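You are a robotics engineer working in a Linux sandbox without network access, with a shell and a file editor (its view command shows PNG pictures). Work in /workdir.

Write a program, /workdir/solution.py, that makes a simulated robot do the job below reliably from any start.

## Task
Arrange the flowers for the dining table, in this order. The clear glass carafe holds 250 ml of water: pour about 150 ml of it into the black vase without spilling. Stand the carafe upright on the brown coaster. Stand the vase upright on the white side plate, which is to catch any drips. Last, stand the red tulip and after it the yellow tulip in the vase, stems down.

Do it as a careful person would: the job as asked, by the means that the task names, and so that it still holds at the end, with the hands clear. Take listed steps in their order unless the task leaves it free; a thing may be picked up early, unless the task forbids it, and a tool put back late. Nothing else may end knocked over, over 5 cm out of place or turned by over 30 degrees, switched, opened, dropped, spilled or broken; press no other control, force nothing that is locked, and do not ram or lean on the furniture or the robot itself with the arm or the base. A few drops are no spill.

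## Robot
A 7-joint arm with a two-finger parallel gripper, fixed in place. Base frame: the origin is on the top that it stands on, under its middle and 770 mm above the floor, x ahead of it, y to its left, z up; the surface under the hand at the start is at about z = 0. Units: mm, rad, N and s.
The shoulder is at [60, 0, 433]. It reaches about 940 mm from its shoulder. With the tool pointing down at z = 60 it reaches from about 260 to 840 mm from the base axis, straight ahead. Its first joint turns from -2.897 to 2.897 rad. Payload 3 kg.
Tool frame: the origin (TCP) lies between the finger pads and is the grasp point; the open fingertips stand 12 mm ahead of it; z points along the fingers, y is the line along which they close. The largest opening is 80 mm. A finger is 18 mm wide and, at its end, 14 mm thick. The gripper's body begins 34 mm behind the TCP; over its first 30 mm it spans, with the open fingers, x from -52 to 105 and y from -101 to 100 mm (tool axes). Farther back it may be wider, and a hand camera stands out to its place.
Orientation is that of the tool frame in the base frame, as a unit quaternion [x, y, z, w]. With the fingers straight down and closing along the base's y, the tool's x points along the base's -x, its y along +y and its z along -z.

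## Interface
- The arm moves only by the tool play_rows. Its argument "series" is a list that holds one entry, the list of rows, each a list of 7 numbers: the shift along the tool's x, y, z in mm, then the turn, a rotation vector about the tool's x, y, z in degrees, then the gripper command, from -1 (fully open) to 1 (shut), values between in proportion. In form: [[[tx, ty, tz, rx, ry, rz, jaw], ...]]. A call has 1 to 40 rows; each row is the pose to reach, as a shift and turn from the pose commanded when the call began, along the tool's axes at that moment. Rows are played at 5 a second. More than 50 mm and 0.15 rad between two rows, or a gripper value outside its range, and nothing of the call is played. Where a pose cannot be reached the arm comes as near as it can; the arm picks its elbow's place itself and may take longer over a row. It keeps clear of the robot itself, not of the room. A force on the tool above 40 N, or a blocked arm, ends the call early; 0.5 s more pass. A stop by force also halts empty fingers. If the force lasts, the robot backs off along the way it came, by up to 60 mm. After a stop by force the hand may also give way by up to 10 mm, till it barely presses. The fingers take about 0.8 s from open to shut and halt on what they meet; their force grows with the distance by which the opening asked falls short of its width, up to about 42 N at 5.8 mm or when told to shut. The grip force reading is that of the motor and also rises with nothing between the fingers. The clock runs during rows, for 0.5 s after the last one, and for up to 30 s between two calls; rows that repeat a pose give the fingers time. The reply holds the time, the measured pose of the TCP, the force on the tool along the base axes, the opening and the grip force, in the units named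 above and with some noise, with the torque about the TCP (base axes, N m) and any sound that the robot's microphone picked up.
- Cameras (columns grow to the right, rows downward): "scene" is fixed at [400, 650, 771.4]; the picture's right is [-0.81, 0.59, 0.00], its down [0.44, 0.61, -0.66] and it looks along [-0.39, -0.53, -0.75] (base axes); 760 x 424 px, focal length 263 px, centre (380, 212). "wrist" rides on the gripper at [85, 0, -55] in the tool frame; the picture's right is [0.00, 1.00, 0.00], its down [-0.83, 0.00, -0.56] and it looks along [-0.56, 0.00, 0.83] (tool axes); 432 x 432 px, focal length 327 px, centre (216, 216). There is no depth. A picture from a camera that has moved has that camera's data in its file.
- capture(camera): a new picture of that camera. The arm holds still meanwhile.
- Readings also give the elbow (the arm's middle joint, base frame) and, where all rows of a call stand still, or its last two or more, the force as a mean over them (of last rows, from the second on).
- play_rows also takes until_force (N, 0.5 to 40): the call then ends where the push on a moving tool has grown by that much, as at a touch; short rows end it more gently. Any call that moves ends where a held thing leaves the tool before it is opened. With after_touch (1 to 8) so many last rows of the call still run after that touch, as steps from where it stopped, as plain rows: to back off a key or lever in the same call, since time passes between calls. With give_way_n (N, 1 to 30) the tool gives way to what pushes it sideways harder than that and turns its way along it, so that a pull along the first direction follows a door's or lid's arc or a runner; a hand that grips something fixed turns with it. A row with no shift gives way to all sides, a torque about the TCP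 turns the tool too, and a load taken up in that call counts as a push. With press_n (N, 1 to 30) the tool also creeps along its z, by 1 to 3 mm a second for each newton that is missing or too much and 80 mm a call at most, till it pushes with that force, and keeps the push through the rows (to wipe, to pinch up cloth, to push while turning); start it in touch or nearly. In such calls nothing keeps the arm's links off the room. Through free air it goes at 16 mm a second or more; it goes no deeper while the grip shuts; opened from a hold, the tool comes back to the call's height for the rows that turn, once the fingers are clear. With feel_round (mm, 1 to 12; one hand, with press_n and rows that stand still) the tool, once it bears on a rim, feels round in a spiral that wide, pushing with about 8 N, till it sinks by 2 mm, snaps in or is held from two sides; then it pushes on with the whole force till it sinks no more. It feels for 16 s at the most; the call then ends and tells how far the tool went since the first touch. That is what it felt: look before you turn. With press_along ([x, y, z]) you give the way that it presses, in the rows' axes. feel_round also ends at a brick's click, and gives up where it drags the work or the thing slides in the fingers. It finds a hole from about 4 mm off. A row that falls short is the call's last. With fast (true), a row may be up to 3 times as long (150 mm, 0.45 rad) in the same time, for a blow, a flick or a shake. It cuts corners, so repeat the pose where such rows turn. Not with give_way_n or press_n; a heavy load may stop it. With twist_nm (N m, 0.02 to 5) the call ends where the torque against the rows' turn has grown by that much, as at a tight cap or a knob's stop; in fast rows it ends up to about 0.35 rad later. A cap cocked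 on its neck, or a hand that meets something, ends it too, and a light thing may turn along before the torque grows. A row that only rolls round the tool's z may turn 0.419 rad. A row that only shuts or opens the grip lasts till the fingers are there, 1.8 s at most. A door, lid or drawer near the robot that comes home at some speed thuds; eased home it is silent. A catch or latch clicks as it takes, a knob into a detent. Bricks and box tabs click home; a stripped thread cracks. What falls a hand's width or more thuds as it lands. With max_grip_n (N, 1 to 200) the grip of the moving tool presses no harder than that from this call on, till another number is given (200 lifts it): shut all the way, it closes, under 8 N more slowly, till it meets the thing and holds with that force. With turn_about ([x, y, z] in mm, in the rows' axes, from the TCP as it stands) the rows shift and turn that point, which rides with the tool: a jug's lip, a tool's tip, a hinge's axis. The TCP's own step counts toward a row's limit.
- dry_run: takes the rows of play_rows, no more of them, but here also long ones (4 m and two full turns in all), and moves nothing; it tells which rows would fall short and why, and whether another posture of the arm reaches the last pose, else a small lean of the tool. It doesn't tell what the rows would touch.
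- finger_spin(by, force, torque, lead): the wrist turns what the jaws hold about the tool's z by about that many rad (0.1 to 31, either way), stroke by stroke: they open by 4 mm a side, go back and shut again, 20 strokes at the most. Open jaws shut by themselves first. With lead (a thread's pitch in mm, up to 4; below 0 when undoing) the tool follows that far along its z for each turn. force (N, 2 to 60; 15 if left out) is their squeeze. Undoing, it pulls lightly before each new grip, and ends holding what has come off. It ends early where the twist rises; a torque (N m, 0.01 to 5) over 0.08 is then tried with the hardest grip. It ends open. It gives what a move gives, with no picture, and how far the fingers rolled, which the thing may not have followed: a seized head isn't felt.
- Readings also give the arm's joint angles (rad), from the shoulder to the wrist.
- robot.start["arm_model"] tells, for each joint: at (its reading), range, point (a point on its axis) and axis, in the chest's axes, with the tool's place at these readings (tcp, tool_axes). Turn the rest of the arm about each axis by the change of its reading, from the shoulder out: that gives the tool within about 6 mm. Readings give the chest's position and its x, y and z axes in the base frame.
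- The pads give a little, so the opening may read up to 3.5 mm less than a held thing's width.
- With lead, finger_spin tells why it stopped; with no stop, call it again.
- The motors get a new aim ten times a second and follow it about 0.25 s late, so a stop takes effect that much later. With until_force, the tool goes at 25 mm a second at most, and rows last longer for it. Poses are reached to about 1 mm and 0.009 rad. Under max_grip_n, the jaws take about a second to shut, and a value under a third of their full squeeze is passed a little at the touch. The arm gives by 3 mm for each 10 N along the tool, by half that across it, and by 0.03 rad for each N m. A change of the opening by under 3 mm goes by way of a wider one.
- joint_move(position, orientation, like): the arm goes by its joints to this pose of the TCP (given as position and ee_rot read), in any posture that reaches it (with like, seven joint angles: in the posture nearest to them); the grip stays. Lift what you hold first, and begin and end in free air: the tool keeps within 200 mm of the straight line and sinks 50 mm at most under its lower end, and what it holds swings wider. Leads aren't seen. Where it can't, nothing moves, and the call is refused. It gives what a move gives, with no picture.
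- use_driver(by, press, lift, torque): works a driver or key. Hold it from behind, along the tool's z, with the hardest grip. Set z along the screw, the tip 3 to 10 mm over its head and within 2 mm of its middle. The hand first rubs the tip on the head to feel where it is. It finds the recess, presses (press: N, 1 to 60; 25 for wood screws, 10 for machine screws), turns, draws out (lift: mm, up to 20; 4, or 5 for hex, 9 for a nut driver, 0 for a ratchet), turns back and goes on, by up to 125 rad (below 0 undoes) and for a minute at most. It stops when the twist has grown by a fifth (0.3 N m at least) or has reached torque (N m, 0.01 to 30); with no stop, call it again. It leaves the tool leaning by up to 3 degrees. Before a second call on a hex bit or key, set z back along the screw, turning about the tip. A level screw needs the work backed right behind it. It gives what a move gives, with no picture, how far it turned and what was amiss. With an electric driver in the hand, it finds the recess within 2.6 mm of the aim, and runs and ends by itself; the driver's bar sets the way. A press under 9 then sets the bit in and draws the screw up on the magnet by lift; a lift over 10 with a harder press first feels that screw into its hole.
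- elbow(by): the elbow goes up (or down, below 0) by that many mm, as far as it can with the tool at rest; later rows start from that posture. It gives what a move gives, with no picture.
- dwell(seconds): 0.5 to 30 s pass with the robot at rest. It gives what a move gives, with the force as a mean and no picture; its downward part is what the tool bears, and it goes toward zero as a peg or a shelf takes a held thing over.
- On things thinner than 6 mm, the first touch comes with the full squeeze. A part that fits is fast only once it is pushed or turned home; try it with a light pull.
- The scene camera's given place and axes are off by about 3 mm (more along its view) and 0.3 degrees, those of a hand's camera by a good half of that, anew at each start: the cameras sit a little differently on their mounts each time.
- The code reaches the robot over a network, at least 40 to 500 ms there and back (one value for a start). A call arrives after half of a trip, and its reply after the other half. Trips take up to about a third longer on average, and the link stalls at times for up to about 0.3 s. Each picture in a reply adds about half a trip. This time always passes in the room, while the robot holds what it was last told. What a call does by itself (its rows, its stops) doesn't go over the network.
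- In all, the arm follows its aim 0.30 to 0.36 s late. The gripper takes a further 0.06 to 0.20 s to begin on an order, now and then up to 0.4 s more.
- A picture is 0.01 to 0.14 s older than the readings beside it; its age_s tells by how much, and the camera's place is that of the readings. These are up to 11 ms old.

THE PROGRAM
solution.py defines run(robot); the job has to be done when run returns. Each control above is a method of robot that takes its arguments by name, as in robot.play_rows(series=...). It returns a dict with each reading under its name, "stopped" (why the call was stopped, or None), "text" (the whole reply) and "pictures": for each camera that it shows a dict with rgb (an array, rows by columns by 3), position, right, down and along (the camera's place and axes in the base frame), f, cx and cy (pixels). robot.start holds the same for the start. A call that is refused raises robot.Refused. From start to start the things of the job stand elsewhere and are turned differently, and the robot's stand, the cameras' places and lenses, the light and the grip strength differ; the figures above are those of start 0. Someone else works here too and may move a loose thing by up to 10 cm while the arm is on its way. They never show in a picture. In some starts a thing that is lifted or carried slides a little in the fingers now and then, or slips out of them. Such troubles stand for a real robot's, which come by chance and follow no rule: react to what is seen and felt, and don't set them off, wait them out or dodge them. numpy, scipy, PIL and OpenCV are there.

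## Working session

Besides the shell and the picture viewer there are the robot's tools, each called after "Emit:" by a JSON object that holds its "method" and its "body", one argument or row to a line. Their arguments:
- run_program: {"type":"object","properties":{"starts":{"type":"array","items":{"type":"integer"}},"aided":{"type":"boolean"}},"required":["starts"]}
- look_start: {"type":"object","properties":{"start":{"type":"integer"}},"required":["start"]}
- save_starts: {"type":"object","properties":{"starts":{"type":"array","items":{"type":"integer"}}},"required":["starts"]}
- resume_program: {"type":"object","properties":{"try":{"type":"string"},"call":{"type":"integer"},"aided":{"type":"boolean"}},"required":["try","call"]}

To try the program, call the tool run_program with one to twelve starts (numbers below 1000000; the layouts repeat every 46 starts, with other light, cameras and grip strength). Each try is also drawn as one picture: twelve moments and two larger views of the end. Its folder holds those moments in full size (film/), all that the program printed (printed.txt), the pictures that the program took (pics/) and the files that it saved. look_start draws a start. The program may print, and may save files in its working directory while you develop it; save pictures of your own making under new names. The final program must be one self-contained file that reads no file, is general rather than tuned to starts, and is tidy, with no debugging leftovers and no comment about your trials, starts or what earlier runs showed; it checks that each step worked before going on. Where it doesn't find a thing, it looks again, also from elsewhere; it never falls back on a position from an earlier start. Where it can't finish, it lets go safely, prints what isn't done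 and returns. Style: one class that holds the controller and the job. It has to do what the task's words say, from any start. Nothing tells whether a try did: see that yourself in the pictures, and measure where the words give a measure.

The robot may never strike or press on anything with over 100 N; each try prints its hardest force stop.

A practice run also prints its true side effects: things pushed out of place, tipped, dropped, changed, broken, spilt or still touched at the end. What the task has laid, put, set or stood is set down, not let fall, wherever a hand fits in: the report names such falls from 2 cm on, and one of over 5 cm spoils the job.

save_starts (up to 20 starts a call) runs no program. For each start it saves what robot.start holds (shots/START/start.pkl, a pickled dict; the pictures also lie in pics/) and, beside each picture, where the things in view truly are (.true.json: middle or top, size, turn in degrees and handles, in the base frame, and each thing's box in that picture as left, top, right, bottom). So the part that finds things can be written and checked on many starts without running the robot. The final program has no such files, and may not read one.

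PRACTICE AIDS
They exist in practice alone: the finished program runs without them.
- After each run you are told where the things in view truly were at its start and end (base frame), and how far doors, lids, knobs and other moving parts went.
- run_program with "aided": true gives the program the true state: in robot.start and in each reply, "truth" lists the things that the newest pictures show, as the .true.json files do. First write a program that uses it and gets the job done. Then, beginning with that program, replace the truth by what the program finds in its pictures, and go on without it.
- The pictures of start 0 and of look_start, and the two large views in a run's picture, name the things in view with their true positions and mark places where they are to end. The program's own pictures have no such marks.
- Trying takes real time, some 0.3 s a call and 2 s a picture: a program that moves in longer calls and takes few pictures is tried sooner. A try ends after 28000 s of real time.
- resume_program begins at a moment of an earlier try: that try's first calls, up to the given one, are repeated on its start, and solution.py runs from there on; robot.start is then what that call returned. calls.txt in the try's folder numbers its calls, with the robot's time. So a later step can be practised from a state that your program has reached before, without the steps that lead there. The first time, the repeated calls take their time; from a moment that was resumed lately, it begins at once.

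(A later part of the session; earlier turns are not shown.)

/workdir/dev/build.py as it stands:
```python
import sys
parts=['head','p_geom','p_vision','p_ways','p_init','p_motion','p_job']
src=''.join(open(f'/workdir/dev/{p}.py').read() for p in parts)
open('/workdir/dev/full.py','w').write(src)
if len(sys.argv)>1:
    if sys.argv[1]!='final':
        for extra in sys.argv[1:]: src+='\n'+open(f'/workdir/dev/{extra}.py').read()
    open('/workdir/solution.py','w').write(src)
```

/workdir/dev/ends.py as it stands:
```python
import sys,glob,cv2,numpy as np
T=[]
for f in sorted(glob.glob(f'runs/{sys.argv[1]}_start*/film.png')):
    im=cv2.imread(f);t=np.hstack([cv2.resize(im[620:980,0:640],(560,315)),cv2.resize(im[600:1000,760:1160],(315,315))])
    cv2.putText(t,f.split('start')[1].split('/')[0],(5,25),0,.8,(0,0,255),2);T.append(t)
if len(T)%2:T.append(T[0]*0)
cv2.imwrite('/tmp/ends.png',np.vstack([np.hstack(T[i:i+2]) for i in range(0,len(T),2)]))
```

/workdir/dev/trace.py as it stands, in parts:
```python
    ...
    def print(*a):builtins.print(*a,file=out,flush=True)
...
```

```bash
cd /workdir; python3 dev/build.py final; cmp solution.py dev/final_c.py && echo same; grep -n "set_opening" runs/038_start1470/trace.txt | cut -c1-170; echo; python3 - <<'E'
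for r in ('037','038'):
    L=[l.split() for l in open(f'runs/{r}_start1470/calls.txt')]
    t=[float(l[1]) for l in L]
    print(r,' '.join(f"{l[0]}{l[3][0]}{t[i]-t[i-1]:.1f}" for i,l in enumerate(L) if i>=104))
E
```

```text
same
30:#21 t38 water_vase/pick_up/set_opening p[331.4 197.5 315.1] F[-0.1  0.1  0. ] M[ 3. -2. -1.] w80.2 g0  
42:#29 t51 water_vase/pick_up/set_opening p[300.4  85.  195.4] F[-0.3  0.3  0.5] M[-19.  10.  -1.] w55.3 g44  
114:#93 t232 set_down/release/set_opening p[ 132.8 -305.1  202.8] F[ 0.   0.1 -0.6] M[-1.  1.  3.] w59.1 g0  
115:#94 t233 set_down/release/set_opening p[ 132.8 -305.1  202.7] F[ 0.2  0.1 -0.1] M[-3. -3.  1.] w64.0 g0  
116:#95 t235 release/withdraw/set_opening p[ 132.8 -305.1  202.7] F[ 0.1  0.1 -0.3] M[-1.  0. -1.] w80.1 g0  
131:#106 t256 move_to_mat/pick_up/set_opening p[ 535.4 -115.   277.1] F[-0.2  0.1  0.1] M[-1.  1.  0.] w39.9 g0  
139:#113 t267 move_to_mat/pick_up/set_opening p[ 531.  -112.5  175.7] F[ 0.3 -1.1  0.1] M[-28. -35.   6.] w10.2 g44  
177:#151 t329 set_down/release/set_opening p[ 673.5 -417.2  183.4] F[ 0.2  0.2 -1.4] M[3. 1. 0.] w12.5 g0  
178:#152 t330 set_down/release/set_opening p[ 673.4 -417.1  183.3] F[ 0. -0. -0.] M[-1.  2. -1.] w17.6 g0  
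179:#153 t332 release/withdraw/set_opening p[ 673.5 -417.1  183.3] F[ 0.1 -0.  -0. ] M[-2. -1. -2.] w39.8 g0  
192:#163 t354 pick_tulip/pick_up/set_opening p[405.1 272.1 177.3] F[-0.1  0.1  0. ] M[-1.  3. -3.] w24.9 g0  
200:#169 t363 pick_tulip/pick_up/set_opening p[421.3 252.8  15.6] F[0.1 0.1 0.4] M[-1.  1. -1.] w5.7 g44  
210:#179 t397 insert/release/set_opening p[ 714.3 -380.3  287.9] F[-0.6 -0.2  0.1] M[-1.  0.  0.] w9.5 g0  
211:#180 t399 insert/release/set_opening p[ 714.3 -380.3  287.9] F[ 0.  -0.   0.1] M[ 1. -2.  0.] w14.6 g0  
212:#181 t401 release/withdraw/set_opening p[ 714.3 -380.3  287.9] F[ 0.1 -0.   0.1] M[ 0.  0. -2.] w75.6 g0  
224:#191 t425 pick_tulip/pick_up/set_opening p[484.6 347.4 177.6] F[-0.2  0.  -0.1] M[ 2. -2.  2.] w24.6 g0  
231:#196 t434 pick_tulip/pick_up/set_opening p[497.1 329.2  16.3] F[-0.  -0.1  0.4] M[ 0.  0. -3.] w5.5 g44  
243:#208 t471 insert/release/set_opening p[ 667.  -349.6  301. ] F[ 0.1 -0.2 -0.1] M[ 2.  1. -1.] w9.5 g0  
244:#209 t473 insert/release/set_opening p[ 667.  -349.6  301. ] F[ 0.1 -0.2  0.2] M[ 2. -1.  4.] w14.5 g0  
245:#210 t475 release/withdraw/set_opening p[ 667.  -349.6  300.9] F[-0.1  0.3  0.1] M[-1.  1.  2.] w76.6 g0  

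037 105j4.4 106p2.0 107c0.2 108c0.3 109p1.9 110p1.5 111p3.4 112p1.2 113p1.7 114d1.2 115d1.2 116d1.1 117d1.2 118d1.2 119d1.2 120p1.4 121d1.2 122d1.2 123d1.2 124d1.1 125d1.2 126d1.2 127c0.1 128p14.7 129c0.2 130d1.3 131d1.2 132d1.1 133d1.2 134d1.2 135d1.2 136p1.4 137p1.4 138p2.4 139d1.3 140p1.7 141d1.3 142p2.7 143p1.7 144p1.8 145p2.8 146j2.0 147c0.2 148c0.2 149j3.1 150j2.7 151c0.2 152j6.9 153j2.5 154p1.4 155c0.2 156c0.3 157p2.7 158p1.5 159p3.2 160p1.8 161p1.9 162p5.2 163p7.2 164p3.0 165c0.2 166p5.9 167p5.8 168p1.1 169p2.8 170p1.6 171p1.6 172p2.3 173p3.4 174j2.1 175j2.0 176c0.1 177c0.3 178j3.1 179j2.9 180c0.2 181j8.9 182p1.6 183c0.2 184c0.3 185p2.7 186p1.5 187p3.2 188p1.8 189p1.9 190p5.2 191j1.6 192j1.5 193j1.6 194c0.2 195p5.7 196p5.6 197p1.0 198p2.0 199p2.1 200p1.6 201p2.0 202p3.2 203j2.5 204c0.1 205c0.3
038 105j4.5 106p1.6 107c0.2 108c0.3 109p1.9 110p1.4 111p1.5 112p3.4 113p2.2 114p1.6 115d1.2 116d1.2 117d1.2 118d1.2 119d1.1 120d1.2 121p1.5 122d1.2 123d1.2 124d1.1 125d1.2 126d1.2 127d1.1 128c0.2 129p14.9 130c0.2 131d1.2 132d1.2 133d1.2 134d1.2 135d1.2 136d1.2 137p1.4 138d1.2 139d1.1 140d1.2 141d1.2 142d1.2 143d1.1 144p1.6 145p2.6 146d1.4 147p1.6 148d1.4 149p1.4 150d1.4 151p2.7 152p1.6 153p1.8 154p2.8 155j2.1 156c0.1 157c0.3 158j2.2 159j2.8 160c0.1 161j6.9 162j2.5 163p1.5 164c0.1 165c0.3 166p2.8 167p1.4 168p3.2 169p1.8 170p1.9 171p5.0 172p7.2 173p3.0 174c0.3 175p5.9 176p5.8 177p1.1 178p2.4 179p1.4 180p1.6 181p2.1 182p3.4 183j2.1 184j2.0 185c0.1 186c0.3 187j3.0 188j2.7 189c0.2 190j8.9 191p1.8 192c0.2 193c0.3 194p2.8 195p3.2 196p1.6 197p1.8 198p5.1 199p5.0 200p5.0 201p3.0 202p1.5 203c0.1 204p5.8 205p5.5 206p1.0 207p2.3 208p1.4 209p2.1 210p2.0 211p3.2 212j2.1 213c0.2 214c0.3
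```

Emit:
{"method": "run_program", "body": {
  "starts": [1136,1245,1637,1718,1853]
}}

```text
start 1136: the program ran to its end; ended at 476 s after 217 calls; force stops 0; side effects: none; picture: runs/039_start1136/film.png
truly, at the start (base frame, mm): carafe middle [612.0, 96.0, 125.0], turned -29.0 degrees; vase middle [391.0, 33.0, 100.0], turned -26.0 degrees; coaster middle [402.0, 383.0, 3.0], turned 98.0 degrees; side plate top [49.0, 382.0, 6.0], turned -48.0 degrees; tulip middle [298.0, -170.0, 8.0], turned -135.0 degrees; tulip middle [219.0, -248.0, 9.0], turned -135.0 degrees
truly, at the end (base frame, mm): carafe middle [407.0, 379.0, 131.0], turned 1.0 degrees; vase middle [48.0, 382.0, 106.0], turned 2.0 degrees; coaster middle [402.0, 383.0, 3.0], turned 98.0 degrees; tulip middle [29.0, 369.0, 183.0], turned -113.0 degrees; tulip middle [58.0, 354.0, 194.0], turned -132.0 degrees
poured 149 ml
all done

start 1245: the program ran to its end; ended at 494 s after 201 calls; force stops 0; side effects: none; picture: runs/039_start1245/film.png
truly, at the start (base frame, mm): carafe middle [353.0, 144.0, 125.0], turned 78.0 degrees; vase middle [223.0, 355.0, 100.0], turned 11.0 degrees; coaster middle [547.0, 12.0, 3.0], turned -27.0 degrees; side plate top [481.0, 437.0, 6.0], turned -178.0 degrees; tulip middle [169.0, 510.0, 8.0], turned 90.0 degrees; tulip middle [169.0, 621.0, 9.0], turned 90.0 degrees
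truly, at the end (base frame, mm): carafe middle [546.0, 10.0, 131.0], turned 82.0 degrees; vase middle [478.0, 436.0, 106.0], turned -10.0 degrees; coaster middle [546.0, 13.0, 3.0], turned -27.0 degrees; side plate top [481.0, 437.0, 6.0], turned -178.0 degrees; tulip middle [462.0, 454.0, 183.0], turned 156.0 degrees; vase top [478.0, 436.0, 14.0], turned -10.0 degrees; tulip middle [492.0, 450.0, 195.0], turned 36.0 degrees
poured 141 ml
all done

start 1637: the program ran to its end; ended at 553 s after 269 calls; force stops 0; side effects: none; picture: runs/039_start1637/film.png
truly, at the start (base frame, mm): carafe middle [605.0, -3.0, 125.0], turned 61.0 degrees; vase middle [292.0, -285.0, 100.0], turned -130.0 degrees; coaster middle [342.0, 75.0, 3.0], turned 143.0 degrees; side plate top [16.0, -293.0, 6.0], turned -171.0 degrees; tulip middle [531.0, -510.0, 8.0], turned -90.0 degrees; tulip middle [531.0, -621.0, 9.0], turned -90.0 degrees
truly, at the end (base frame, mm): carafe middle [337.0, 76.0, 131.0], turned 132.0 degrees; vase middle [18.0, -291.0, 106.0], turned 159.0 degrees; coaster middle [343.0, 75.0, 3.0], turned 143.0 degrees; tulip middle [-7.0, -285.0, 183.0], turned -164.0 degrees; tulip middle [11.0, -268.0, 184.0], turned 143.0 degrees
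poured 157 ml
trying to stand the vase on the plate: the vase slid or touched something on its way
trying to stand the yellow tulip in the vase: the yellow tulip slipped out of the fingers
all done

start 1718: the program ran to its end; ended at 506 s after 221 calls; force stops 0; side effects: none; picture: runs/039_start1718/film.png
truly, at the start (base frame, mm): carafe middle [256.0, 688.0, 125.0], turned -149.0 degrees; vase middle [305.0, 527.0, 100.0], turned 99.0 degrees; coaster middle [129.0, 413.0, 3.0], turned 48.0 degrees; side plate top [359.0, 87.0, 6.0], turned -70.0 degrees; tulip middle [510.0, 531.0, 8.0], turned 0.0 degrees; vase top [305.0, 527.0, 8.0], turned 99.0 degrees; tulip middle [621.0, 531.0, 9.0], turned 0.0 degrees
truly, at the end (base frame, mm): carafe middle [127.0, 413.0, 131.0], turned -148.0 degrees; vase middle [355.0, 85.0, 106.0], turned 121.0 degrees; coaster middle [130.0, 413.0, 3.0], turned 48.0 degrees; tulip middle [340.0, 67.0, 183.0], turned -91.0 degrees; vase top [355.0, 85.0, 14.0], turned 121.0 degrees; tulip middle [357.0, 62.0, 186.0], turned 6.0 degrees
poured 156 ml
all done

start 1853: the program ran to its end; ended at 444 s after 197 calls; force stops 0; side effects: none; picture: runs/039_start1853/film.png
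truly, at the start (base frame, mm): carafe middle [634.0, -128.0, 125.0], turned 67.0 degrees; vase middle [494.0, -61.0, 100.0], turned -44.0 degrees; coaster middle [510.0, 334.0, 3.0], turned -52.0 degrees; side plate top [255.0, 249.0, 6.0], turned 80.0 degrees; tulip middle [439.0, -312.0, 8.0], turned -135.0 degrees; tulip middle [361.0, -390.0, 9.0], turned -135.0 degrees
truly, at the end (base frame, mm): carafe middle [508.0, 335.0, 131.0], turned 112.0 degrees; vase middle [255.0, 251.0, 106.0], turned 93.0 degrees; coaster middle [510.0, 333.0, 3.0], turned -52.0 degrees; side plate top [254.0, 249.0, 6.0], turned 80.0 degrees; tulip middle [231.0, 252.0, 182.0], turned -156.0 degrees; vase top [255.0, 251.0, 14.0], turned 93.0 degrees; tulip middle [252.0, 279.0, 195.0], turned 98.0 degrees
poured 155 ml
all done
```

```bash
cd /workdir; cmp solution.py dev/final_c.py && echo same; python3 dev/ends.py 039
```

```text
same
```

View /tmp/ends.png

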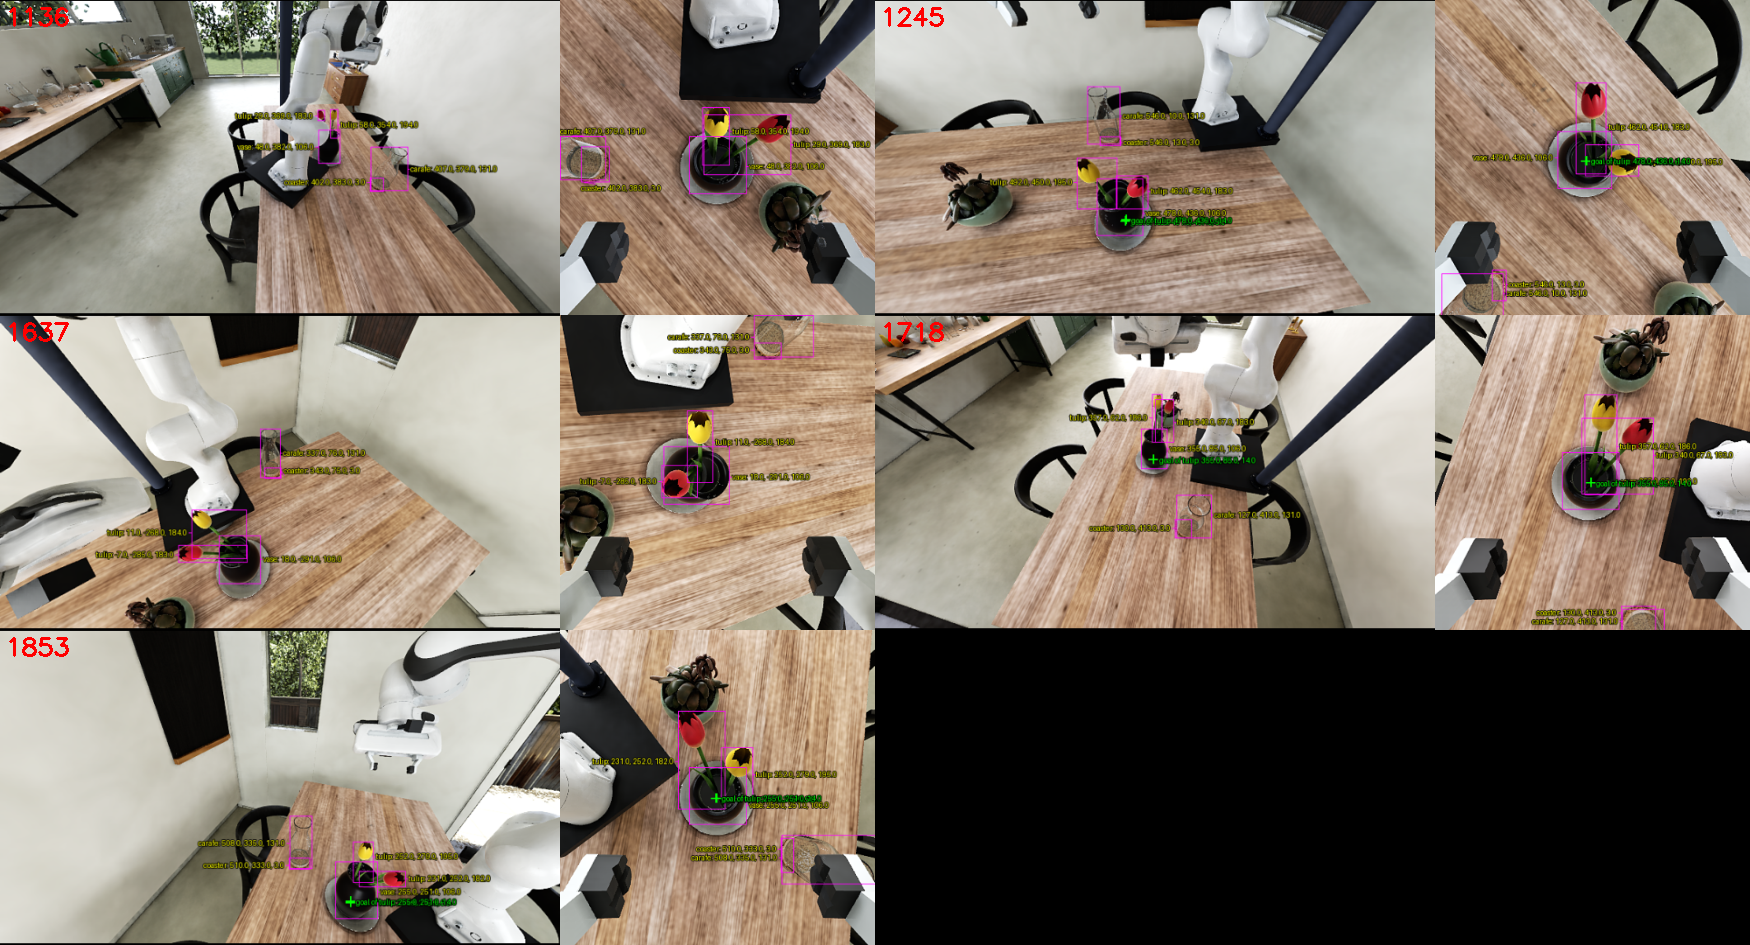

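```bash
cd /workdir; python3 -m py_compile solution.py && echo compiles; cmp solution.py runs/039_start1853/solution.py && echo "identical to the tested file"; grep -n "^import\|^from\|^class\|^def run" solution.py; grep -nE "\bopen\(|pickle|truth|imread|imwrite|np\.load|trial|debug|TODO" solution.py | head; awk 'length>120' solution.py | wc -l
```

```text
compiles
identical to the tested file
5:from collections import Counter, namedtuple
7:import cv2
8:import numpy as np
9:from scipy import ndimage
10:from scipy.spatial.transform import Rotation
614:class FlowerArranger:
1493:def run(robot):
0
```

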